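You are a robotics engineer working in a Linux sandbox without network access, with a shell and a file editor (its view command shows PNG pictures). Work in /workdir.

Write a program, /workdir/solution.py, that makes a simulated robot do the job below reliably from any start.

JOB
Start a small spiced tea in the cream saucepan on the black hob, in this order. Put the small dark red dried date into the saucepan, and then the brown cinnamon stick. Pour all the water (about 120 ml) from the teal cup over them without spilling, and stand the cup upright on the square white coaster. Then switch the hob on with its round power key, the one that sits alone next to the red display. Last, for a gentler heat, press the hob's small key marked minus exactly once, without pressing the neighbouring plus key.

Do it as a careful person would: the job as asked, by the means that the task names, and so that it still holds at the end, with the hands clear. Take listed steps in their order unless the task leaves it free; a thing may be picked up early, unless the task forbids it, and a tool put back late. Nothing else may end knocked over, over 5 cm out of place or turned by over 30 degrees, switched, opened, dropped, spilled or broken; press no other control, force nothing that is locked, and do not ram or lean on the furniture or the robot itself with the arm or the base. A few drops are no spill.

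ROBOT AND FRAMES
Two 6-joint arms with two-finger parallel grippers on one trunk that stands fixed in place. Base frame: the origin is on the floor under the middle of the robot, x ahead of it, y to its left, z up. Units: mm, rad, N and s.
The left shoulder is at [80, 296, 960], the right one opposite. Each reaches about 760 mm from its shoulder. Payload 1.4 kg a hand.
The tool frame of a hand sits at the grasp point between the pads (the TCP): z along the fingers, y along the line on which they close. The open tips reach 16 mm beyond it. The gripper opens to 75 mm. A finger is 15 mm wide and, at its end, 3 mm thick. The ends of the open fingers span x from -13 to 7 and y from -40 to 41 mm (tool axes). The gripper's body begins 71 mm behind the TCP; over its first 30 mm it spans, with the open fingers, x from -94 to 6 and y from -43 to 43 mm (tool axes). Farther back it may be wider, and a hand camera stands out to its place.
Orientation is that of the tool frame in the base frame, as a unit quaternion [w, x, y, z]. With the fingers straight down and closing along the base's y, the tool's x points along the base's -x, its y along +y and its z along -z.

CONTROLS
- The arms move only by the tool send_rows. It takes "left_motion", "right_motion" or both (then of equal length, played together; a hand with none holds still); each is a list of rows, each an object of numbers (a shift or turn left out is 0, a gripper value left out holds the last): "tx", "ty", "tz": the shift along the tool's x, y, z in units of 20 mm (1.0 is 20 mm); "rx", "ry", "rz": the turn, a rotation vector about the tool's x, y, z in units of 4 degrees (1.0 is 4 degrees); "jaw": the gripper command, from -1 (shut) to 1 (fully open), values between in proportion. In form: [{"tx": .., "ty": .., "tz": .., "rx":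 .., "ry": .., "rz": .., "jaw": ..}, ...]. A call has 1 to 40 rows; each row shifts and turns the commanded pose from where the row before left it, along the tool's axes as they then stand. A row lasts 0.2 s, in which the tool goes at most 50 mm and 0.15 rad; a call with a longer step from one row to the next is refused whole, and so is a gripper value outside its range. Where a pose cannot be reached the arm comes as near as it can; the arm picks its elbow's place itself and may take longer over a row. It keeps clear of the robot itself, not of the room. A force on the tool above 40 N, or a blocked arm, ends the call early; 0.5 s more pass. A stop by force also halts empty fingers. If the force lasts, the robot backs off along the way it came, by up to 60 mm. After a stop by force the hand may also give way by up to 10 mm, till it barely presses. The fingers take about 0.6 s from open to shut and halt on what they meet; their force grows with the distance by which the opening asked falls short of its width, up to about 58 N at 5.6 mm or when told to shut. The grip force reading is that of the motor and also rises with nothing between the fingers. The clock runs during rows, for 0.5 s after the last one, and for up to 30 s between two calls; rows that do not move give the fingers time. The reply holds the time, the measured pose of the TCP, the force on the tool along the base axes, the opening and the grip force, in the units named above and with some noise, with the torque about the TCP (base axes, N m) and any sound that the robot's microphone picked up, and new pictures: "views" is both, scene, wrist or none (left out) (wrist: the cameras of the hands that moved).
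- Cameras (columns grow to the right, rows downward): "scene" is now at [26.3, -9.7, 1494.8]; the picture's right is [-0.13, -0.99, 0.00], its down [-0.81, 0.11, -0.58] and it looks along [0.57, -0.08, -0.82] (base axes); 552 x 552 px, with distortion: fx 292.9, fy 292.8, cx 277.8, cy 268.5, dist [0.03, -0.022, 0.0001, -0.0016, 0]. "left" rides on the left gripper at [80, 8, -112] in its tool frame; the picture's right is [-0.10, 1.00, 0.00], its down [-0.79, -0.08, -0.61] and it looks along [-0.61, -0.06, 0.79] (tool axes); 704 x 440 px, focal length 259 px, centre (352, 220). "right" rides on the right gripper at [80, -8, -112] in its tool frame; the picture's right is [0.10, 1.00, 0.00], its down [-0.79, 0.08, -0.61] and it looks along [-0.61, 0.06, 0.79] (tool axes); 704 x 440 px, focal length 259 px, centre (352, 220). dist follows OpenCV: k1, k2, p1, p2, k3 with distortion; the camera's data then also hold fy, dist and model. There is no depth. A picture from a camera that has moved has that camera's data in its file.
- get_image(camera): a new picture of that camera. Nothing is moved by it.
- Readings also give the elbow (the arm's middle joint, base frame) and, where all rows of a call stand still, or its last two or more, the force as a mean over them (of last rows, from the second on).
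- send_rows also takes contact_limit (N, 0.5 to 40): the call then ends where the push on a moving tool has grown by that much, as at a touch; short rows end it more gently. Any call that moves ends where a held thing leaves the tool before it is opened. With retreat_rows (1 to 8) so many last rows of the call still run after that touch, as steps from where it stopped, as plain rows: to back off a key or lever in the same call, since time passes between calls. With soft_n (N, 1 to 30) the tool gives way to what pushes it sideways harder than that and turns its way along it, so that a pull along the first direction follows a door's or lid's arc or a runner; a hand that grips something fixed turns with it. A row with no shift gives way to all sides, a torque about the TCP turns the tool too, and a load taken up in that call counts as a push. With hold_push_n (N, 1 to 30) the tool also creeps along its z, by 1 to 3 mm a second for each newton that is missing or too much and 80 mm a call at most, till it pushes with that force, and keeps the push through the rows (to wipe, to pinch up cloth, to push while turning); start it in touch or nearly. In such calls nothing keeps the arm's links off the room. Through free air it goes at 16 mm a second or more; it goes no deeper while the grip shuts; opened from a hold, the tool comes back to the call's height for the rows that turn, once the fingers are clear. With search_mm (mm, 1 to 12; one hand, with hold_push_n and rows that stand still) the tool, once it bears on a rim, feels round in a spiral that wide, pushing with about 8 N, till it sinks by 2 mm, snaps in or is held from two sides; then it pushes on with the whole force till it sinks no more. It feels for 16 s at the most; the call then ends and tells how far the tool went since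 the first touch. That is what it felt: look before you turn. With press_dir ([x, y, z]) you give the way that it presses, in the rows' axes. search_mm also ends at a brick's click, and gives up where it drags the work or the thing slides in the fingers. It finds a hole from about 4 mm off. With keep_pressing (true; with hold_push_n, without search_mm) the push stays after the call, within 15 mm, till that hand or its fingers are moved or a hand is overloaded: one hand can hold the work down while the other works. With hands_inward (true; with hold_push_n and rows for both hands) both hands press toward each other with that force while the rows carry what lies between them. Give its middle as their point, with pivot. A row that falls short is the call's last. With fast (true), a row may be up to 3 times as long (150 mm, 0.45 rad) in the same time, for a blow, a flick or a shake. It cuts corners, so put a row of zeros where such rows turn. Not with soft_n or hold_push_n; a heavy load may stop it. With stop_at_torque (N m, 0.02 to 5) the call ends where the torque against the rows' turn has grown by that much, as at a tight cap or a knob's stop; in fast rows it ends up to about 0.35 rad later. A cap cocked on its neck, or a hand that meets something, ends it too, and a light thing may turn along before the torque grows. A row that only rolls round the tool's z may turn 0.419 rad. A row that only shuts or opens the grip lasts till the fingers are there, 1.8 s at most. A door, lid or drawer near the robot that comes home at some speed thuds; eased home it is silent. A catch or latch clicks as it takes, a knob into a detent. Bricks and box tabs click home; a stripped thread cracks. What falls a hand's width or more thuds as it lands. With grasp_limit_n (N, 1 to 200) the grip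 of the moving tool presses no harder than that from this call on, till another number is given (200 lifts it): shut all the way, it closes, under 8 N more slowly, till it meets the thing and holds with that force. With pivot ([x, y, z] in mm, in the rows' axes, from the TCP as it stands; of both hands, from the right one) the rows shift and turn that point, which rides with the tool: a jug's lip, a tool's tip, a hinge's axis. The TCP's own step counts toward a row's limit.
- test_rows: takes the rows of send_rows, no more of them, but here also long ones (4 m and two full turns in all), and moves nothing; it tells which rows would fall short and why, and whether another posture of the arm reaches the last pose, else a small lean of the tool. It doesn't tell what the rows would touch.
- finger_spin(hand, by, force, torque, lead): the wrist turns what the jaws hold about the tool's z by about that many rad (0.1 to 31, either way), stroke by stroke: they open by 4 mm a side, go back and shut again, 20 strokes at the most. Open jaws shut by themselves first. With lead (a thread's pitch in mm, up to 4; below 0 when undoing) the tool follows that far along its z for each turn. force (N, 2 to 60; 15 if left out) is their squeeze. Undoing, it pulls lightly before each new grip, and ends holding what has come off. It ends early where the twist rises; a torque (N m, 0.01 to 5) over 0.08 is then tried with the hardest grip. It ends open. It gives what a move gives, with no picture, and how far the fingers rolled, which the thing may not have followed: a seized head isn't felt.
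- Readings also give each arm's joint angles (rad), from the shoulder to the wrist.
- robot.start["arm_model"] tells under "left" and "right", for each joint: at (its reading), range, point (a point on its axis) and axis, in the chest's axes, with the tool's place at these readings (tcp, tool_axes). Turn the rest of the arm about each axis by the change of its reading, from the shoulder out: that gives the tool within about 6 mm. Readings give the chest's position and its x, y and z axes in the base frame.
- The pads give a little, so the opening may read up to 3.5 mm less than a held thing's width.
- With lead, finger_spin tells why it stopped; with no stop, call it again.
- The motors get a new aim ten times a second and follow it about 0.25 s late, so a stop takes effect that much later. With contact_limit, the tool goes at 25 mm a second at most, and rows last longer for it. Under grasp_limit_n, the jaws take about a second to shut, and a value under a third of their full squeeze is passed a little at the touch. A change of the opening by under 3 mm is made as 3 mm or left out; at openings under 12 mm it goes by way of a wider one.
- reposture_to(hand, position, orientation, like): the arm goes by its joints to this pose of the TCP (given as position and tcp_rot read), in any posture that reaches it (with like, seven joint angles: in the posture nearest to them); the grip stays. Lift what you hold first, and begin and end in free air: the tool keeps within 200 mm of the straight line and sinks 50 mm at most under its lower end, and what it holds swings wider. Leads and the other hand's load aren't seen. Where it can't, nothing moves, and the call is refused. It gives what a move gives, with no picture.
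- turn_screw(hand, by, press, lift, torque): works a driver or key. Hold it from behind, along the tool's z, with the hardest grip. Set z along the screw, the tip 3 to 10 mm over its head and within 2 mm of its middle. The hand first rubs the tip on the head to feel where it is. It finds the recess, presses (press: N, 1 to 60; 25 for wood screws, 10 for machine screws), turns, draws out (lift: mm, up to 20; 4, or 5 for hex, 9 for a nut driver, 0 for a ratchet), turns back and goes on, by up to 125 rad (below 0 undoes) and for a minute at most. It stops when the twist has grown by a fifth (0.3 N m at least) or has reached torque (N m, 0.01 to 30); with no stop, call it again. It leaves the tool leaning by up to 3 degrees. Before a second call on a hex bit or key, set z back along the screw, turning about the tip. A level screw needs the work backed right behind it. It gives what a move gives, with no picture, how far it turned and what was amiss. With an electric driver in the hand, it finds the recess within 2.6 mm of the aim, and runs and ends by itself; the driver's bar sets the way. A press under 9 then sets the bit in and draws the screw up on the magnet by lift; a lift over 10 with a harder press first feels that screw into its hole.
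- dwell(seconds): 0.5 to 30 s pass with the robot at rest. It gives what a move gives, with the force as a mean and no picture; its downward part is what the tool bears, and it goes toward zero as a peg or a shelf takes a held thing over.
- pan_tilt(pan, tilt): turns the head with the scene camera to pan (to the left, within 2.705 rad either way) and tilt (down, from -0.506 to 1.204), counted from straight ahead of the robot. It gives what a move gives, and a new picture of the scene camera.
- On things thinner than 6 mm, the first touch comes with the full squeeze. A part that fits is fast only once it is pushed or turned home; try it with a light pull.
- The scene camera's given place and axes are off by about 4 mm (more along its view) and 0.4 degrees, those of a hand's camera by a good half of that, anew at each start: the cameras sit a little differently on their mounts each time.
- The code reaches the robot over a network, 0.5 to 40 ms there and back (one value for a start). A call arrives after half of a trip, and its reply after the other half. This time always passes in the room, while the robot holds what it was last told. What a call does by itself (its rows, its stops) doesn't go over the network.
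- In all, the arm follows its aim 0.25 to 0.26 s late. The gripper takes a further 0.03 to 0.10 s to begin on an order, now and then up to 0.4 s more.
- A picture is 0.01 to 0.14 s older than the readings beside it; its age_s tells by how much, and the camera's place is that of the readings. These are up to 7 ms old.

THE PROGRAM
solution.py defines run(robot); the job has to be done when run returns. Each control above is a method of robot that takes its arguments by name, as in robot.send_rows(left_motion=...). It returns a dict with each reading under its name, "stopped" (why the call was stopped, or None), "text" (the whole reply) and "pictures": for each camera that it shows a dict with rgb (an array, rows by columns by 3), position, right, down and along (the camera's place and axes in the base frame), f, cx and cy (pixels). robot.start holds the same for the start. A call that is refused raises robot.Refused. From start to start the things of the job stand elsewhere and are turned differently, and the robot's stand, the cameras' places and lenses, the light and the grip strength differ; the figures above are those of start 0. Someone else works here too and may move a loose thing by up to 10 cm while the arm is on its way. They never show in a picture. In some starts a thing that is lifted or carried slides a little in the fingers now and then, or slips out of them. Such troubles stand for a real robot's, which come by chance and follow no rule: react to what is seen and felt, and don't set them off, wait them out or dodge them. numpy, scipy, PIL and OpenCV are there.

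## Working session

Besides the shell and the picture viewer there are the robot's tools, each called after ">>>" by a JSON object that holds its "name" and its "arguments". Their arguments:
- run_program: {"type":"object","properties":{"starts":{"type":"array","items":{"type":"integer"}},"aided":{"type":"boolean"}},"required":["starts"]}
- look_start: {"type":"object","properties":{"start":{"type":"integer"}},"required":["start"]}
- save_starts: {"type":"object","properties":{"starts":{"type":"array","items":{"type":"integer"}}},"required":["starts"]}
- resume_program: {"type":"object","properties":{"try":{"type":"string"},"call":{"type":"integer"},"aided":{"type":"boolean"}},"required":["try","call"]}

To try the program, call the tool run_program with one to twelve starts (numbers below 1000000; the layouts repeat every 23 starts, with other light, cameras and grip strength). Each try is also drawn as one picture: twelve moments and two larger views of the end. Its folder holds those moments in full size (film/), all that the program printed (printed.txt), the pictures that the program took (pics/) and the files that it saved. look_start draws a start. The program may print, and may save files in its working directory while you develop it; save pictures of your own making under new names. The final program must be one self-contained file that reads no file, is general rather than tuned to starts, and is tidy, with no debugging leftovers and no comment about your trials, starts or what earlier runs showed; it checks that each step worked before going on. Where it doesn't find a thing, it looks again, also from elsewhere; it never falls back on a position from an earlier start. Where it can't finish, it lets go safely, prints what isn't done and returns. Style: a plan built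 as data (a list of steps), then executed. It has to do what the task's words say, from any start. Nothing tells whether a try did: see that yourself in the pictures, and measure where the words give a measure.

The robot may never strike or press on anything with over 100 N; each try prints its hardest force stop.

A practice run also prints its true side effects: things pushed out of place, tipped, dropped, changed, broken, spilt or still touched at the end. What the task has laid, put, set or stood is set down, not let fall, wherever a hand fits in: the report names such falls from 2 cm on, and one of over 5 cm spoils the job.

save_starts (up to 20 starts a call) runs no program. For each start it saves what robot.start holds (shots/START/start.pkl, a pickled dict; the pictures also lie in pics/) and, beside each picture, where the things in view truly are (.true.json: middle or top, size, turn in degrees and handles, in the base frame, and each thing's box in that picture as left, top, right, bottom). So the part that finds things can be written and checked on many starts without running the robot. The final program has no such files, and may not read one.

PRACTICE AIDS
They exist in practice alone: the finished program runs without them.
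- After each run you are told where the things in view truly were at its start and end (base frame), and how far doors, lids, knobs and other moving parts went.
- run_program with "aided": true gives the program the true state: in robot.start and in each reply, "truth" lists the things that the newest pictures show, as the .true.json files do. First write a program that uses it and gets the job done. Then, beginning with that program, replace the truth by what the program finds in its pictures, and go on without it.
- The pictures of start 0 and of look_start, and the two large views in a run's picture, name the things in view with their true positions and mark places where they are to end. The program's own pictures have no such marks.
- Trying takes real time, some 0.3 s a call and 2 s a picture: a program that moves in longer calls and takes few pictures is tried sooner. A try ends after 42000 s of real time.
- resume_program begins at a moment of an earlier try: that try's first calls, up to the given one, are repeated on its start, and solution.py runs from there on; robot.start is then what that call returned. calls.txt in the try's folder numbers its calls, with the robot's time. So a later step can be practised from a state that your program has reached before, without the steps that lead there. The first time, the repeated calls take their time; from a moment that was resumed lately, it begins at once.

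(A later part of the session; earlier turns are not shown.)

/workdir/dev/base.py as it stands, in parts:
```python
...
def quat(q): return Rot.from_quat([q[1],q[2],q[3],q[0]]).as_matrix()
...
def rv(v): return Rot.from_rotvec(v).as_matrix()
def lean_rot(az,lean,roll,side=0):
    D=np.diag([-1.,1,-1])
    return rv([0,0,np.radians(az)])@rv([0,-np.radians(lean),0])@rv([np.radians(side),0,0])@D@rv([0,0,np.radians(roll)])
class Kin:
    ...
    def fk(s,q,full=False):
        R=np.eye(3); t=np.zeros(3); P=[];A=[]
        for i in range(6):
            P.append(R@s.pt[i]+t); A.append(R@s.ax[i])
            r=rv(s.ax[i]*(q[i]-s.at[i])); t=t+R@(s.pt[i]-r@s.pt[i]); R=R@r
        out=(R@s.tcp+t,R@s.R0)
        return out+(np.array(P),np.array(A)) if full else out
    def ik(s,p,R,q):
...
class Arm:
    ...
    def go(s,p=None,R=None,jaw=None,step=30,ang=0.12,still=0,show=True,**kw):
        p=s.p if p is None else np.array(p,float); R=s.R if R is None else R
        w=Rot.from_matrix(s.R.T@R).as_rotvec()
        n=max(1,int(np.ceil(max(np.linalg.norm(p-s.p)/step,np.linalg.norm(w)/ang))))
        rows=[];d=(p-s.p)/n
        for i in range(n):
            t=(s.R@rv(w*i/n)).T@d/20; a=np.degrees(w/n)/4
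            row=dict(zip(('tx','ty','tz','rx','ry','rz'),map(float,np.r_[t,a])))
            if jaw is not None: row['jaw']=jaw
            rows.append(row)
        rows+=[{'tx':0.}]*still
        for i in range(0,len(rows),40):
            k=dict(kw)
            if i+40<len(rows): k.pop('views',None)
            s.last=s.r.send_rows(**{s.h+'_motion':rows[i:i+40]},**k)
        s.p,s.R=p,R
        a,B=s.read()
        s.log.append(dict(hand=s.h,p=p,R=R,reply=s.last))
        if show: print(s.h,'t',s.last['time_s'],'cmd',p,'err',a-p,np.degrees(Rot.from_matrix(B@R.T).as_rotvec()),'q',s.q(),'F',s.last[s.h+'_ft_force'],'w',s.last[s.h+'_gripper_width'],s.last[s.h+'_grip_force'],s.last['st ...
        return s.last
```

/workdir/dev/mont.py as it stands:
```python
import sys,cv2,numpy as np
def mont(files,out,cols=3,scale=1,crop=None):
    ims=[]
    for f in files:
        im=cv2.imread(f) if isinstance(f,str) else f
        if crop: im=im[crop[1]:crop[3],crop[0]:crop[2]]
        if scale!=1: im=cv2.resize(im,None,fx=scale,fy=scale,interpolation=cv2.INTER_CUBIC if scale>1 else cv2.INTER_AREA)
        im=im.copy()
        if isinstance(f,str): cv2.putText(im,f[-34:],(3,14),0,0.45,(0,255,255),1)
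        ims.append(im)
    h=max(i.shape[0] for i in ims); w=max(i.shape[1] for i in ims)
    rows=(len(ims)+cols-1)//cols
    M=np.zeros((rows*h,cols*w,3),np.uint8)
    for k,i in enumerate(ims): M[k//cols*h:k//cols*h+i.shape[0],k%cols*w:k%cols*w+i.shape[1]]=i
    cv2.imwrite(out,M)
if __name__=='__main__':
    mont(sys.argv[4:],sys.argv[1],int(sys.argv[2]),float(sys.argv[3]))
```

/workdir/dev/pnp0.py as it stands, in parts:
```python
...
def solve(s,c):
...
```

View /workdir/view/a.png

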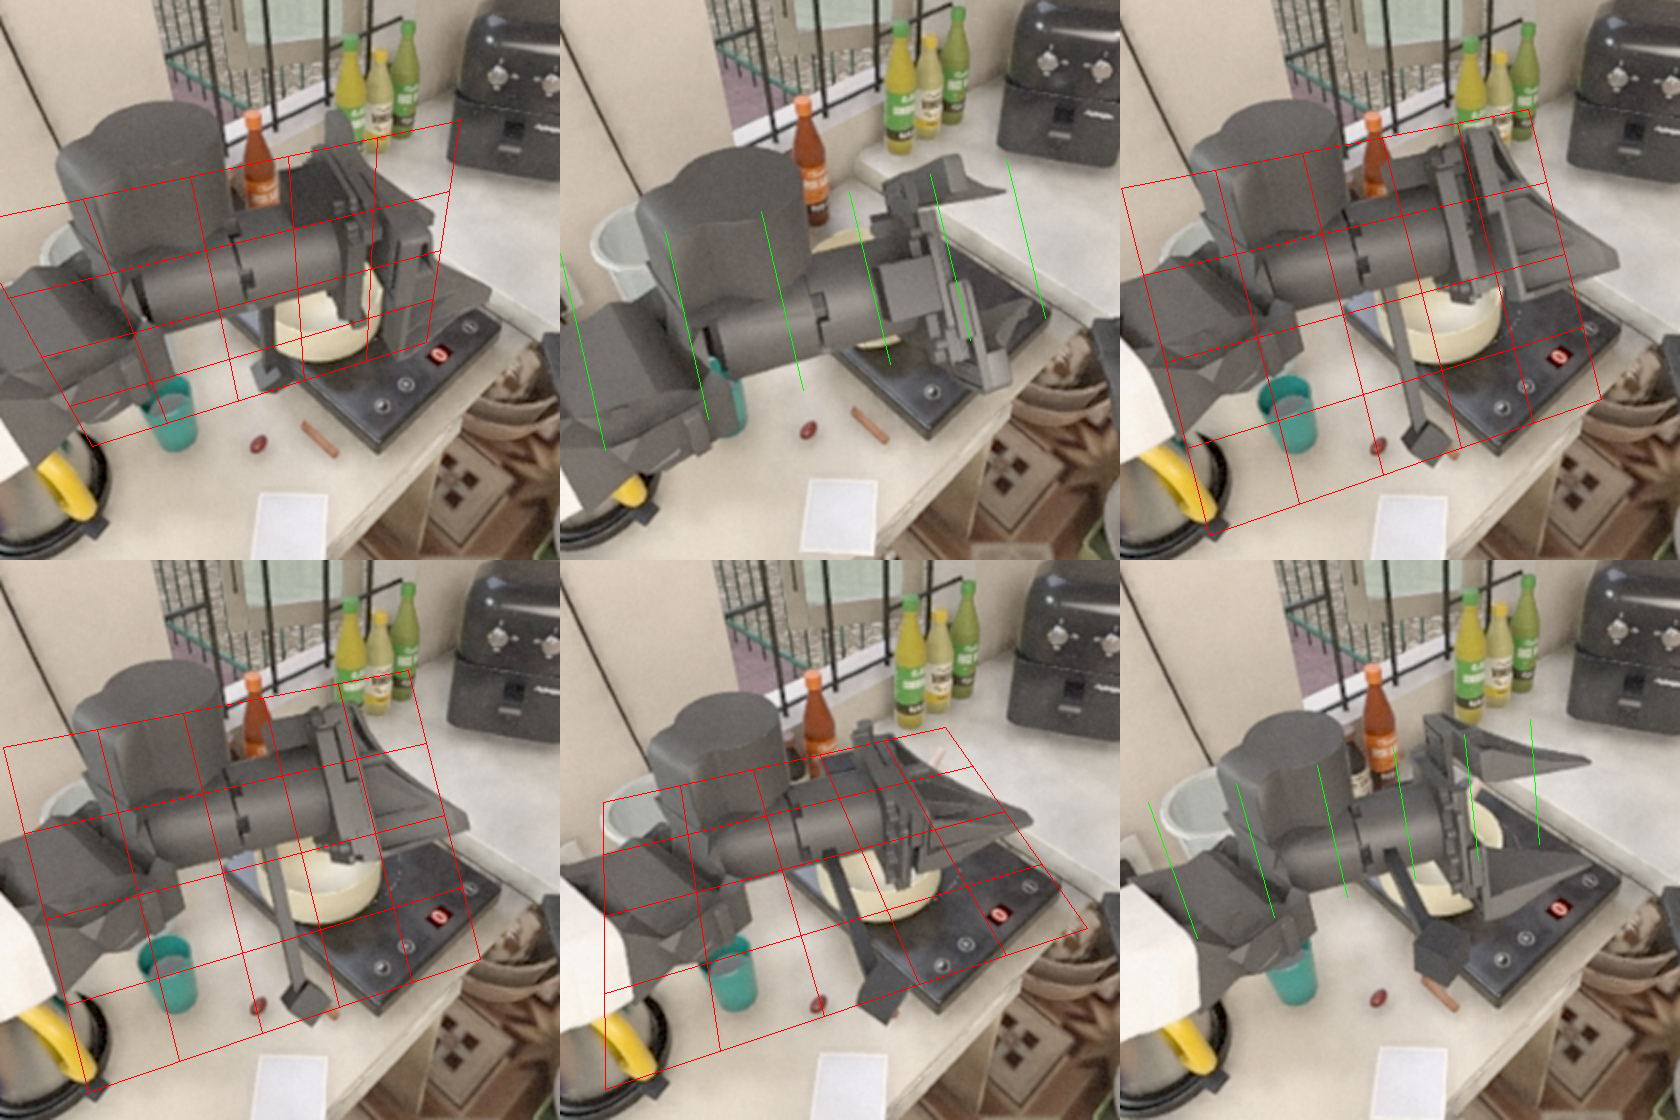

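```bash
cd /workdir; cat > dev/v3.py <<'E'
import sys; sys.path.insert(0,'dev')
from base import *; import cv2; from mont import mont
def balance(rgb):
    im=cv2.GaussianBlur(rgb.astype(np.float32),(0,0),0.7)
    s=im[::3,::3].reshape(-1,3)+1; u=np.log(s[:,0]/s[:,1]); v=np.log(s[:,1]/s[:,2])
    ok=(s[:,1]>100)&(s.max(1)<245)&(abs(u-0.06)<0.12)&(abs(v-0.12)<0.14)
    w=np.median(s[ok],0); print(w,ok.mean())
    return im/w
ims=[]
for f in ['runs/003_start3/pics/016_left.png','shots/16/pics/000_scene.png']:
    rgb=cv2.imread(f)[:,:,::-1]
    if 'scene' in f: rgb=cv2.resize(rgb[130:350,100:452],None,fx=2,fy=2)
    r,g,b=balance(rgb).transpose(2,0,1)
    for a in (np.dstack([((g+b)/2-r),(np.minimum(r,g)-b),(r-g)])*2.2,np.dstack([b-r,b-1,b-r])*2.5):
        ims.append((np.clip(a,0,1)*255).astype(np.uint8))
mont(ims,'view/a.png',2)
E
python3 dev/v3.py
```

```text
[153.19 138.   121.27] 0.4108264582428716
[157.36 147.05 128.19] 0.532725430597771
```

View /workdir/view/a.png

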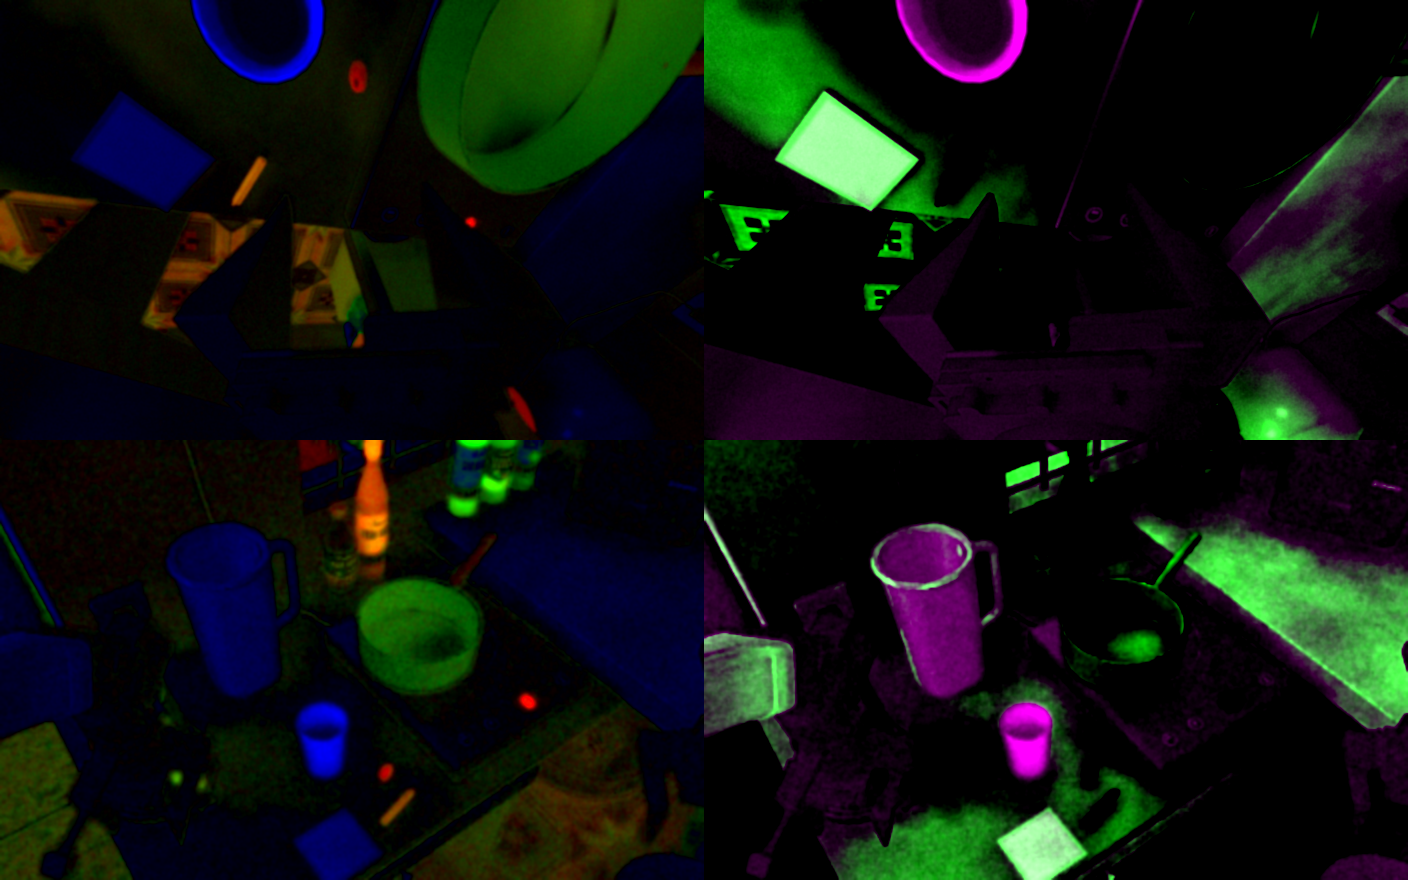

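```bash
cd /workdir; cat > dev/fk1.py <<'E'
import sys; sys.path.insert(0,'dev')
from base import *
for f in ('runs/003_start3','runs/004_start10'):
    st,log=pickle.load(open(f+'/log.pkl','rb'))
    k=Kin(st['arm_model']['left'],np.array([0,0,960.])); E=[]
    for e in log:
        r=e['reply']; p,R=k.fk(np.array(r['left_joint angles'])[[0,1,3,4,5,6]])
        E.append(np.r_[p-r['left_position'],np.degrees(Rot.from_matrix(R@quat(r['left_tcp_rot']).T).as_rotvec())])
    print(np.mean(E,0),np.std(E,0))
q=np.array([0,0,np.pi/2,0,np.pi/2,0])
for h in ('left','right'):
    k=Kin(st['arm_model'][h],np.array([0,0,960.])); print(k.fk(q,True))
E
python3 dev/fk1.py
cat > dev/e3.py <<'E'
def jgo(A,q1,**kw):
    q0,_=A.kin.ik(A.p,A.R,A.q()); q1=np.array(q1,float)
    for n in range(1,200):
        P=[A.kin.fk(q0+(q1-q0)*i/n) for i in range(n+1)]; P[0]=(A.p,A.R)
        d=[(a[1].T@(b[0]-a[0]),Rot.from_matrix(a[1].T@b[1]).as_rotvec()) for a,b in zip(P,P[1:])]
        if max(max(np.linalg.norm(t)/40,np.linalg.norm(w)/0.13) for t,w in d)<1: break
    rows=[dict(zip(('tx','ty','tz','rx','ry','rz'),map(float,np.r_[t/20,np.degrees(w)/4]))) for t,w in d]
    for i in range(0,n,39):
        last=i+39>=n
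        A.last=A.r.send_rows(**{A.h+'_motion':rows[i:i+39]+[{'tx':0.}]*last},**(kw if last else {}))
        if 'out of reach' in A.last['text'] or A.last['stopped']: print(A.last['text']); raise SystemExit
    A.p,A.R=P[-1]; A.log.append(dict(hand=A.h,p=A.p,R=A.R,reply=A.last))
def run(robot):
    log=[]
    L=Arm(robot,'left',log); Rr=Arm(robot,'right',log)
    T={t['name']:t for t in robot.start['truth']}
    park={}
    for A in (L,Rr):
        A.go(A.p+[-20,0,140],show=False)
        q=A.q(); jgo(A,[q[0],-0.3,1.9,1.1,1.57,0])
        park[A.h]=[-1.0,-0.3,1.9,1.1,1.57,0]
        jgo(A,park[A.h])
    c=(np.array(T['tooth mug']['centre'])+T['hob minus key']['centre'])/2
    r=robot.pan_tilt(pan=float(np.arctan2(c[1],c[0])),tilt=float(np.arctan2(740,np.hypot(c[0],c[1]))))
    log.append(dict(hand='none',reply=r))
    rng=np.random.default_rng(int(robot.start['left_position'][0]*10))
    for A,n in ((L,N_L),(Rr,N_R)):
        if n==0: continue
        jgo(A,[0.6,-0.3,1.9,1.1,1.57,0]); k=0
        while k<n:
            p=np.array([rng.uniform(330,520),rng.uniform(-100,130),rng.uniform(900,980)])
            b=A.kin.pt[0]; az=np.degrees(np.arctan2(p[1]-b[1],p[0]-b[0]))
            R=lean_rot(az,rng.uniform(-5,35),rng.uniform(-100,100),rng.uniform(-20,20))
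            q,e=A.kin.ik(p,R,[0.6,0.5,1.5,1,1.57,0])
            if e>0.5 or (np.minimum(q-A.kin.rng[:,0],A.kin.rng[:,1]-q)<0.1).any() or q[2]<0.6: continue
            cam=p+R@[80,0,-112]; al=R@[-.61,0,.79]; ok=0
            for nme in ('dried jujube','cinnamon quill','blank coaster','hob minus key','tooth mug'):
                d=R.T@(T[nme]['centre']-cam); z=d@[-.61,0,.79]; u=d[1]/z*259; v=d@[-.79,0,-.61]/z*259
                ok+= z>0 and abs(u)<300 and -190<v<-20
            if ok<3: continue
            jgo(A,q,views='wrist'); k+=1
        jgo(A,[0.6,-0.3,1.9,1.1,1.57,0]); jgo(A,park[A.h])
    pickle.dump((robot.start,log),open('log.pkl','wb'))
E
(cat dev/base.py dev/e3.py; echo "N_L,N_R=16,10") > solution.py
```

```text
[-0.06  0.06 -0.   -0.02  0.01  0.  ] [0.22 0.26 0.27 0.05 0.07 0.05]
[ 0.05 -0.03 -0.09  0.02  0.03 -0.01] [0.31 0.2  0.31 0.05 0.06 0.06]
(array([ 565.3 ,  300.06, 1240.  ]), array([[ 0., -0.,  1.],
       [ 0.,  1.,  0.],
       [-1.,  0.,  0.]]), array([[  60.  ,  300.  ,  919.1 ],
       [  80.04,  299.98,  960.  ],
       [  79.99,  299.96, 1224.02],
       [ 325.  ,  299.96, 1284.05],
       [ 399.07,  300.  , 1323.53],
       [ 434.3 ,  300.05, 1284.01]]), array([[ 0.,  0., -1.],
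       [-0.,  1.,  0.],
       [-0.,  1., -0.],
       [-0.,  1., -0.],
       [-0., -0.,  1.],
       [-1., -0., -0.]]))
(array([ 565.33, -299.93, 1240.  ]), array([[ 0., -0.,  1.],
       [-0.,  1.,  0.],
       [-1., -0.,  0.]]), array([[  60.  , -300.  ,  919.1 ],
       [  80.  , -299.97,  960.  ],
       [  79.99, -300.01, 1224.04],
       [ 325.  , -300.  , 1284.03],
       [ 399.05, -299.95, 1323.55],
       [ 434.3 , -299.99, 1284.01]]), array([[ 0.,  0.,  1.],
       [-0.,  1.,  0.],
       [-0.,  1.,  0.],
       [-0.,  1., -0.],
       [ 0.,  0., -1.],
       [ 1.,  0.,  0.]]))
```

>>> {"name": "run_program", "arguments": {"starts": [3,1,22], "aided": true}}

```text
start 3: the program ran to its end; ended at 101 s after 39 calls; force stops 0; side effects: none; picture: runs/005_start3/film.png
truly, at the start (base frame, mm): dried jujube middle [532.0, 86.0, 749.0], turned -19.0 degrees; saucepan middle [726.0, 3.0, 832.0], turned -25.0 degrees; cinnamon quill middle [373.0, 53.0, 746.0], turned 114.0 degrees; tooth mug middle [483.0, 163.0, 790.0], turned 84.0 degrees; blank coaster middle [308.0, 125.0, 742.0], turned -168.0 degrees; hob power key middle [636.0, -198.0, 788.0], slid to -0.0 (shut 0.0, open 2.0); hob minus key middle [495.0, -57.0, 788.0], slid to -0.0 (shut 0.0, open 2.0); hob plus key middle [530.0, -92.0, 788.0], slid to -0.0 (shut 0.0, open 2.0); kettle switch middle [339.0, 294.0, 778.0], turned to 0.0 degrees (shut 0.0, open 14.0); electric kettle middle [378.0, 360.0, 848.0], turned -120.0 degrees; kettle lid middle [390.0, 381.0, 944.0], turned to -0.0 degrees (shut 0.0, open 82.0); kettle base middle [392.0, 385.0, 751.0], turned -120.0 degrees; water jug middle [635.0, 298.0, 860.0], turned -45.0 degrees; chopstick middle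 [400.0, 209.0, 607.0], turned 45.0 degrees; chopstick middle [414.0, 194.0, 607.0], turned 45.0 degrees; chopstick middle [428.0, 180.0, 607.0], turned 45.0 degrees
truly, at the end (base frame, mm): dried jujube middle [532.0, 86.0, 749.0], turned -19.0 degrees; saucepan middle [726.0, 3.0, 832.0], turned -25.0 degrees; cinnamon quill middle [373.0, 53.0, 746.0], turned 114.0 degrees; tooth mug middle [483.0, 163.0, 790.0], turned 84.0 degrees; blank coaster middle [308.0, 125.0, 742.0], turned -168.0 degrees; hob power key middle [636.0, -198.0, 788.0], slid to -0.0 (shut 0.0, open 2.0); hob minus key middle [495.0, -57.0, 788.0], slid to -0.0 (shut 0.0, open 2.0); hob plus key middle [530.0, -92.0, 788.0], slid to -0.0 (shut 0.0, open 2.0); kettle lid middle [390.0, 381.0, 944.0], turned to -0.0 degrees (shut 0.0, open 82.0); electric kettle middle [378.0, 360.0, 848.0], turned -120.0 degrees; kettle switch middle [339.0, 294.0, 778.0], turned to 0.0 degrees (shut 0.0, open 14.0); kettle base middle [392.0, 385.0, 751.0], turned -120.0 degrees; kettle base cord middle [540.0, 479.0, 760.0]; kettle base plug middle [612.0, 499.0, 840.0], turned -45.0 degrees
truly, parts that move: hob power key slides from 0 (shut) to 2 (open) mm: -0 at the start, -0 to -0 on the way, -0 at the end; hob minus key slides from 0 (shut) to 2 (open) mm: -0 at the start, -0 to -0 on the way, -0 at the end; hob plus key slides from 0 (shut) to 2 (open) mm: -0 at the start, -0 to -0 on the way, -0 at the end; kettle switch turns from 0 (shut) to 14 (open) degrees: 0 at the start, 0 to 0 on the way, 0 at the end; kettle lid turns from 0 (shut) to 82 (open) degrees: -0 at the start, -0 to -0 on the way, -0 at the end; kitchen desk cutlery tray slides from 0 (shut) to 257 (open) mm: -0 at the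 start, -0 to -0 on the way, -0 at the end

start 1: the program ran to its end; ended at 96 s after 39 calls; force stops 0; side effects: none; picture: runs/005_start1/film.png
truly, at the start (base frame, mm): dried jujube middle [463.0, 91.0, 749.0], turned -62.0 degrees; saucepan middle [726.0, 3.0, 832.0], turned -25.0 degrees; cinnamon quill middle [420.0, -1.0, 746.0], turned 138.0 degrees; tooth mug middle [511.0, 209.0, 790.0], turned 107.0 degrees; blank coaster middle [269.0, 160.0, 742.0], turned -55.0 degrees; hob power key middle [636.0, -198.0, 788.0], slid to -0.0 (shut 0.0, open 2.0); hob minus key middle [495.0, -57.0, 788.0], slid to -0.0 (shut 0.0, open 2.0); hob plus key middle [530.0, -92.0, 788.0], slid to -0.0 (shut 0.0, open 2.0); kettle switch middle [339.0, 294.0, 778.0], turned to 0.0 degrees (shut 0.0, open 14.0); electric kettle middle [378.0, 360.0, 848.0], turned -120.0 degrees; kettle lid middle [390.0, 381.0, 944.0], turned to -0.0 degrees (shut 0.0, open 82.0); kettle base middle [392.0, 385.0, 751.0], turned -120.0 degrees; water jug middle [635.0, 298.0, 860.0], turned -45.0 degrees; chopstick middle [414.0, 194.0, 607.0], turned 45.0 degrees; chopstick middle [428.0, 180.0, 607.0], turned 45.0 degrees; chopstick middle [442.0, 166.0, 607.0], turned 45.0 degrees
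truly, at the end (base frame, mm): dried jujube middle [463.0, 91.0, 749.0], turned -62.0 degrees; saucepan middle [726.0, 3.0, 832.0], turned -25.0 degrees; cinnamon quill middle [420.0, -1.0, 746.0], turned 138.0 degrees; tooth mug middle [511.0, 209.0, 790.0], turned 107.0 degrees; blank coaster middle [269.0, 160.0, 742.0], turned -55.0 degrees; hob power key middle [636.0, -198.0, 788.0], slid to -0.0 (shut 0.0, open 2.0); hob minus key middle [495.0, -57.0, 788.0], slid to -0.0 (shut 0.0, open 2.0); hob plus key middle [530.0, -92.0, 788.0], slid to -0.0 (shut 0.0, open 2.0); kettle lid middle [390.0, 381.0, 944.0], turned to -0.0 degrees (shut 0.0, open 82.0); electric kettle middle [378.0, 360.0, 848.0], turned -120.0 degrees; kettle switch middle [339.0, 294.0, 778.0], turned to 0.0 degrees (shut 0.0, open 14.0); kettle base middle [392.0, 385.0, 751.0], turned -120.0 degrees; kettle base cord middle [540.0, 479.0, 760.0]; kettle base plug middle [612.0, 499.0, 840.0], turned -45.0 degrees
truly, parts that move: hob power key slides from 0 (shut) to 2 (open) mm: -0 at the start, -0 to -0 on the way, -0 at the end; hob minus key slides from 0 (shut) to 2 (open) mm: -0 at the start, -0 to -0 on the way, -0 at the end; hob plus key slides from 0 (shut) to 2 (open) mm: -0 at the start, -0 to -0 on the way, -0 at the end; kettle switch turns from 0 (shut) to 14 (open) degrees: 0 at the start, 0 to 0 on the way, 0 at the end; kettle lid turns from 0 (shut) to 82 (open) degrees: -0 at the start, -0 to -0 on the way, -0 at the end; kitchen desk cutlery tray slides from 0 (shut) to 257 (open) mm: -0 at the start, -0 to -0 on the way, -0 at the end

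start 22: the program ran to its end; ended at 85 s after 39 calls; force stops 0; side effects: none; picture: runs/005_start22/film.png
truly, at the start (base frame, mm): dried jujube middle [518.0, 91.0, 749.0], turned -107.0 degrees; saucepan middle [726.0, 3.0, 832.0], turned -25.0 degrees; cinnamon quill middle [457.0, 128.0, 746.0], turned -66.0 degrees; tooth mug middle [544.0, 199.0, 790.0], turned 9.0 degrees; blank coaster middle [269.0, 194.0, 742.0], turned 124.0 degrees; hob power key middle [636.0, -198.0, 788.0], slid to -0.0 (shut 0.0, open 2.0); hob minus key middle [495.0, -57.0, 788.0], slid to -0.0 (shut 0.0, open 2.0); hob plus key middle [530.0, -92.0, 788.0], slid to -0.0 (shut 0.0, open 2.0); kettle switch middle [339.0, 294.0, 778.0], turned to 0.0 degrees (shut 0.0, open 14.0); electric kettle middle [378.0, 360.0, 848.0], turned -120.0 degrees; kettle lid middle [390.0, 381.0, 944.0], turned to -0.0 degrees (shut 0.0, open 82.0); kettle base middle [392.0, 385.0, 751.0], turned -120.0 degrees; water jug middle [635.0, 298.0, 860.0], turned -45.0 degrees; chopstick middle [400.0, 209.0, 607.0], turned 45.0 degrees; chopstick middle [414.0, 194.0, 607.0], turned 45.0 degrees; chopstick middle [428.0, 180.0, 607.0], turned 45.0 degrees
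truly, at the end (base frame, mm): dried jujube middle [518.0, 91.0, 749.0], turned -107.0 degrees; saucepan middle [726.0, 3.0, 832.0], turned -25.0 degrees; cinnamon quill middle [457.0, 128.0, 746.0], turned -66.0 degrees; tooth mug middle [544.0, 199.0, 790.0], turned 9.0 degrees; blank coaster middle [269.0, 194.0, 742.0], turned 124.0 degrees; hob power key middle [636.0, -198.0, 788.0], slid to -0.0 (shut 0.0, open 2.0); hob minus key middle [495.0, -57.0, 788.0], slid to -0.0 (shut 0.0, open 2.0); hob plus key middle [530.0, -92.0, 788.0], slid to -0.0 (shut 0.0, open 2.0); kettle lid middle [390.0, 381.0, 944.0], turned to -0.0 degrees (shut 0.0, open 82.0); electric kettle middle [378.0, 360.0, 848.0], turned -120.0 degrees; kettle switch middle [339.0, 294.0, 778.0], turned to 0.0 degrees (shut 0.0, open 14.0); kettle base middle [392.0, 385.0, 751.0], turned -120.0 degrees; kettle base cord middle [540.0, 479.0, 760.0]; kettle base plug middle [612.0, 499.0, 840.0], turned -45.0 degrees
truly, parts that move: hob power key slides from 0 (shut) to 2 (open) mm: -0 at the start, -0 to -0 on the way, -0 at the end; hob minus key slides from 0 (shut) to 2 (open) mm: -0 at the start, -0 to -0 on the way, -0 at the end; hob plus key slides from 0 (shut) to 2 (open) mm: -0 at the start, -0 to -0 on the way, -0 at the end; kettle switch turns from 0 (shut) to 14 (open) degrees: 0 at the start, 0 to 0 on the way, 0 at the end; kettle lid turns from 0 (shut) to 82 (open) degrees: -0 at the start, -0 to -0 on the way, -0 at the end; kitchen desk cutlery tray slides from 0 (shut) to 257 (open) mm: -0 at the start, -0 to -0 on the way, -0 at the end
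```

```bash
cd /workdir
cat > dev/vis0.py <<'E'
import sys; sys.path.insert(0,'dev')
from base import *; import cv2; from mont import mont
from scipy.optimize import least_squares
def balance(rgb):
    im=cv2.GaussianBlur(rgb.astype(np.float32),(0,0),0.7)
    s=im[::3,::3].reshape(-1,3)+1; u=np.log(s[:,0]/s[:,1]); v=np.log(s[:,1]/s[:,2])
    ok=(s[:,1]>100)&(s.max(1)<245)&(abs(u-0.06)<0.12)&(abs(v-0.12)<0.14)
    return im/np.median(s[ok],0)
def scores(im):
    r,g,b=im.transpose(2,0,1)
    return dict(cup=((g+b)/2-r,.27),pan=(np.minimum(r,g)-b,.12),date=(r-g,.15),stick=(r-b,.2),coaster=(np.minimum(b-r,b-1),.1))
def ring(r,z,n=48):
    a=np.arange(n)*2*np.pi/n; return np.c_[r*np.cos(a),r*np.sin(a),np.full(n,z)]
DIM=dict(pr=95,pb=88,ph=76,pz=4,cr=33.5,cb=26,co=45)
def shapes(T,D=DIM):
    def put(P,t,c=None): return P@rv([0,0,np.radians(t['yaw'])]).T+(t['centre'] if c is None else c)
    S={}
    t=T['saucepan']; c=np.array(t['centre'],float)+rv([0,0,np.radians(t['yaw'])])@[-75.5,0,0]; c[2]=788
    S['pan']=put(np.r_[ring(D['pr'],D['ph']),ring(D['pb'],D['pz'])],t,c)
    S['cup']=put(np.r_[ring(D['cr'],50),ring(D['cb'],-50)],T['tooth mug'])
    S['date']=put(np.concatenate([ring(np.cos(a),np.sin(a),16) for a in np.linspace(-1.4,1.4,9)])*[10.5,14.5,9],T['dried jujube'])
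    S['stick']=put(np.r_[ring(6,35,12),ring(6,-35,12)][:,[0,2,1]],T['cinnamon quill'])
    S['coaster']=put(np.array([[a*D['co'],b*D['co'],2] for a in(-1,1) for b in(-1,1)]),T['blank coaster'])
    return S
class Cam:
    def __init__(s,p,tcp):
        s.R=np.array([p['right'],p['down'],p['along']]); s.p=np.array(p['position']); s.tcp=np.array(tcp); s.f=p['f']; s.c=np.array([p['cx'],p['cy']])-.5
    def proj(s,P,x):
        dR=rv(x[3:]); q=(P-(s.tcp+x[:3]+dR@(s.p-s.tcp)))@dR@s.R.T
        return q[:,:2]/np.maximum(q[:,2:],1)*s.f+s.c,q[:,2]
def gmask(cam,R,w):
    m=np.zeros((440,704),np.uint8); parts=[]
    for s in(-1,1): parts.append([[x,s*(w/2+y),z] for x,y,z in[(3,0,16),(3,3,16),(-13,0,16),(-13,3,16),(8,0,-60),(8,24,-56),(8,24,-66),(-95,0,-60),(-95,24,-60)]])
    parts.append([[x,y,z] for x in(8,-95) for y in(-50,50) for z in(-62,-150)])
    for P in parts:
        uv,_=cam.proj(np.array(P,float)@R.T+cam.tcp,np.zeros(6)); cv2.fillConvexPoly(m,cv2.convexHull(np.clip(uv,-3000,3000).astype(np.int32)),1)
    return cv2.dilate(m,np.ones((15,15),np.uint8))
NRM=ring(1,0,24)[:,:2]
def observe(sc,thr,uv,hidden,gate):
    pm=np.zeros(hidden.shape,np.uint8); cv2.fillConvexPoly(pm,cv2.convexHull(np.clip(uv,-3000,3000).astype(np.int32)),1); pm&=hidden==0
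    A=pm.sum()
    if A<30: return None
    pc=np.argwhere(pm).mean(0)[::-1]
    n,lab,st,cen=cv2.connectedComponentsWithStats(cv2.morphologyEx(((sc>thr)&(hidden==0)).astype(np.uint8),cv2.MORPH_OPEN,np.ones((3,3),np.uint8)))
    cost=[np.linalg.norm(cen[i]-pc)/(gate+.3*A**.5)+abs(np.log(st[i,4]/A)) for i in range(1,n)]
    if not cost or min(cost)>1.2: return None
    m=lab==np.argmin(cost)+1
    lev=np.median(sc[m]); m2=cv2.dilate(m.astype(np.uint8),np.ones((5,5),np.uint8))
    pts=np.argwhere((m2>0)&(sc>lev*.55)&(hidden==0))[:,::-1]
    bad=cv2.dilate(cv2.copyMakeBorder(hidden[1:-1,1:-1],1,1,1,1,0,value=1),np.ones((5,5),np.uint8))
    d=pts@NRM.T; e=pts[d.argmax(0)]; ok=bad[e[:,1],e[:,0]]==0
    pe=np.round(uv[(uv@NRM.T).argmax(0)]+np.clip(cen[np.argmin(cost)+1]-pc,-gate,gate)).astype(int)
    ins=(pe>=0).all(1)&(pe<[704,440]).all(1); ok&=ins; ok[ins]&=bad[pe[ins,1],pe[ins,0]]==0
    return NRM[ok],d.max(0)[ok]+.3
def resid(cam,S,obs,x):
    out=[]
    for k,(N,h) in obs.items():
        uv,_=cam.proj(S[k],x); r=(uv@N.T).max(0)-h
        if k in('date','stick') and len(r)>20: r=r-r.mean()*.9
        out.append(r)
    return np.concatenate(out) if out else np.zeros(0)
def pose(r,h,S,x0=np.zeros(6)):
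    p=r['pictures'][h]; cam=Cam(p,r[h+'_position']); R=quat(r[h+'_tcp_rot']); sc=scores(balance(p['rgb'])); G=gmask(cam,R,r[h+'_gripper_width']); x=x0.copy()
    for gate in(50,20,6):
        obs={}
        for k,P in S.items():
            uv,z=cam.proj(P,x)
            if z.min()<30: continue
            o=observe(*sc[k],uv,G,gate)
            if o is not None and len(o[0])>3: obs[k]=o
        if not obs: return None
        f=least_squares(lambda x:np.r_[resid(cam,S,obs,x),x[:3]/15,x[3:]/.1],x,loss='soft_l1' if gate>20 else 'cauchy',f_scale=max(1,gate/8),x_scale=[1,1,1,.003,.003,.003]); x=f.x
    return x,cam,obs,G,f
def load(d):
    st,log=pickle.load(open(d+'/log.pkl','rb')); T={}
    for r in [st]+[e['reply'] for e in log]:
        for t in r.get('truth',[]): T.setdefault(t['name'],t)
    return st,log,T
if __name__=='__main__':
    ALL=[]
    for d in sys.argv[1:]:
        st,log,T=load(d); S=shapes(T); ims=[]; last={'left':np.zeros(6),'right':np.zeros(6)}
        for e in log:
            h=e['hand']; r=e['reply']
            if h not in r['pictures']: continue
            o=pose(r,h,S)
            if o is None: continue
            x,cam,obs,G,f=o; R=quat(r[h+'_tcp_rot'])
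            ALL.append((d,h,r,x,cam,obs,T))
            im=r['pictures'][h]['rgb'][:,:,::-1].copy(); cv2.drawContours(im,cv2.findContours(G,0,2)[0],-1,(255,0,0),1)
            for k,P in S.items(): cv2.polylines(im,[cv2.convexHull(np.clip(cam.proj(P,x)[0],-3000,3000).astype(np.int32))],True,(0,255,0) if k in obs else (0,0,255))
            ims.append(im)
        mont(ims[:4],'view/a.png',2)
    D=dict(DIM); keys=list(D)
    for it in range(6):
        A=[];b=[]
        for i,(d,h,r,x,cam,obs,T) in enumerate(ALL):
            S=shapes(T,D); f=least_squares(lambda x:np.r_[resid(cam,S,obs,x),x[:3]/15,x[3:]/.1],x,loss='cauchy',x_scale=[1,1,1,.003,.003,.003]); x[:]=f.x
            r0=resid(cam,S,obs,x); w=1/np.sqrt(1+r0**2)
            Jx=np.array([(resid(cam,S,obs,x+e)-r0)/e.sum() for e in np.diag([.1,.1,.1,1e-4,1e-4,1e-4])]).T*w[:,None]
            Jd=np.array([(resid(cam,shapes(T,{**D,k:D[k]+.1}),obs,x)-r0)/.1 for k in keys]).T*w[:,None]
            Pn=np.eye(len(r0))-Jx@np.linalg.solve(Jx.T@Jx+np.diag([1/225]*3+[100]*3),Jx.T); A.append(Pn@Jd); b.append(Pn@(r0*w))
        dd=np.linalg.lstsq(np.vstack(A),-np.concatenate(b),rcond=None)[0]
        for k,v in zip(keys,dd): D[k]+=v
    print({k:round(v,1) for k,v in D.items()})
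    out=[]
    for d,h,r,x,cam,obs,T in ALL:
        r0=resid(cam,shapes(T,D),obs,x); q=np.array(r[h+'_joint angles'])[[0,1,3,4,5,6]]
        if d==sys.argv[1]: print(h[0],q,x[:3].round(1),np.degrees(x[3:]).round(1),len(obs),len(r0),np.median(abs(r0)).round(1))
        out.append((d,h,q,x,len(obs),len(r0),np.median(abs(r0)),np.array(r[h+'_ft_force'])))
    pickle.dump(out,open('dev/poses.pkl','wb'))
E
python3 dev/vis0.py runs/005_start3 runs/005_start1 runs/005_start22
```

```text
{'pr': np.float64(95.0), 'pb': np.float64(92.8), 'ph': np.float64(76.6), 'pz': np.float64(10.4), 'cr': np.float64(34.7), 'cb': np.float64(24.2), 'co': np.float64(42.7)}
l [0.47 0.78 1.01 1.27 1.26 0.85] [ 4.1 -7.  -3.6] [3.8 1.8 8. ] 3 72 0.4
l [0.58 0.6  1.42 0.88 1.72 1.59] [ 9.2  3.3 -0.3] [-1.  -0.7  8.2] 3 62 0.5
l [ 0.49  0.76  0.89  1.27  1.61 -0.17] [-5.8 -2.1 -1.5] [0.  0.1 8.6] 4 74 0.5
l [0.72 0.51 1.28 1.28 1.73 1.19] [ 9.2 -1.3  1.2] [ 0.3 -0.5  8.6] 4 89 0.5
l [0.66 0.83 0.84 1.32 1.42 0.07] [2.9 1.4 1.9] [0.8 2.8 8.7] 3 57 0.4
l [ 0.72  0.21  1.83  0.64  1.98 -0.53] [-4.3  4.  -5.3] [-2.8 -0.2  7.5] 4 83 0.5
l [0.57 0.91 0.83 1.26 1.56 0.29] [ 0.6 -0.3 -1.2] [0.2 0.5 8.2] 4 64 0.5
l [0.56 0.38 1.73 0.72 1.42 0.28] [-4.  -3.1 -3.5] [0.9 1.4 8.2] 4 54 0.7
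l [0.79 0.38 1.54 0.84 1.73 1.4 ] [ 6.4 -3.1 -3.7] [-0.3 -0.1  8. ] 4 80 0.5
l [ 0.69  0.2   1.95  0.64  1.7  -0.09] [-4.2  6.2 -2.6] [-2.8  1.1  7.4] 5 67 0.5
l [0.77 0.69 1.2  0.97 1.74 0.63] [6.7 0.4 2.4] [-1.8  1.5  8.6] 4 65 0.4
l [0.89 0.65 1.19 1.03 1.72 0.78] [ 0.8 -0.8 -5. ] [-0.4 -0.1  7.9] 5 88 0.7
l [0.58 0.07 1.86 0.7  1.82 0.47] [ 3.8  0.3 -1.4] [-3.6  1.   7. ] 3 68 0.3
l [ 0.69  0.48  1.36  0.93  1.91 -0.86] [-4.7  6.1 -4.4] [-1.7 -0.4  7.7] 3 59 0.4
l [ 0.41  0.42  1.55  0.71  1.25 -1.53] [-9.3  5.5 -3.7] [1.4 3.5 8.1] 4 77 0.8
l [0.48 0.48 1.41 1.08 1.4  1.48] [ 9.7  3.2 -0.4] [0.9 1.4 8.6] 5 104 0.4
r [ 0.65  0.79  1.    1.27  1.41 -1.36] [18.5  6.2  3.4] [-3.5  3.2  2.8] 2 48 0.4
r [ 0.63 -0.    2.1   0.46  1.45 -0.72] [-35.3  53.6 -63.8] [  2.8 -10.8 -10.8] 5 109 1.7
r [ 0.82  0.29  1.75  0.81  1.73 -0.13] [-3.8 -0.9 -2.4] [-0.1 -0.5 -0.6] 5 87 0.6
r [ 0.8   0.71  1.08  1.38  1.48 -0.94] [13.1 49.8  5.1] [-15.6   3.2   3.4] 2 31 0.5
r [ 0.59  0.76  0.95  0.97  1.37 -1.22] [ 6.7  3.9 -2.4] [-1.6  1.4  1.4] 3 64 0.5
r [0.45 0.77 1.05 1.16 1.31 0.1 ] [-6.   1.7  1.1] [-0.5 -1.4 -0.6] 4 71 0.5
r [0.39 0.4  1.79 0.63 1.15 1.12] [0.9 2.3 8.7] [-1.6  0.6  0.4] 5 88 0.6
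r [ 1.    0.67  1.21  0.93  1.62 -0.62] [ -1.9 -13.5  -2.5] [ 3.4 -0.1 -0.3] 3 68 0.7
r [0.58 0.88 0.85 1.27 1.35 1.31] [-0.5  2.1 -0.5] [-0.4 -0.8  0.1] 5 83 0.4
r [0.76 0.55 1.5  0.6  1.88 0.17] [ 0.1 -5.1  3. ] [-0.2  1.3  0.7] 4 64 0.5
```

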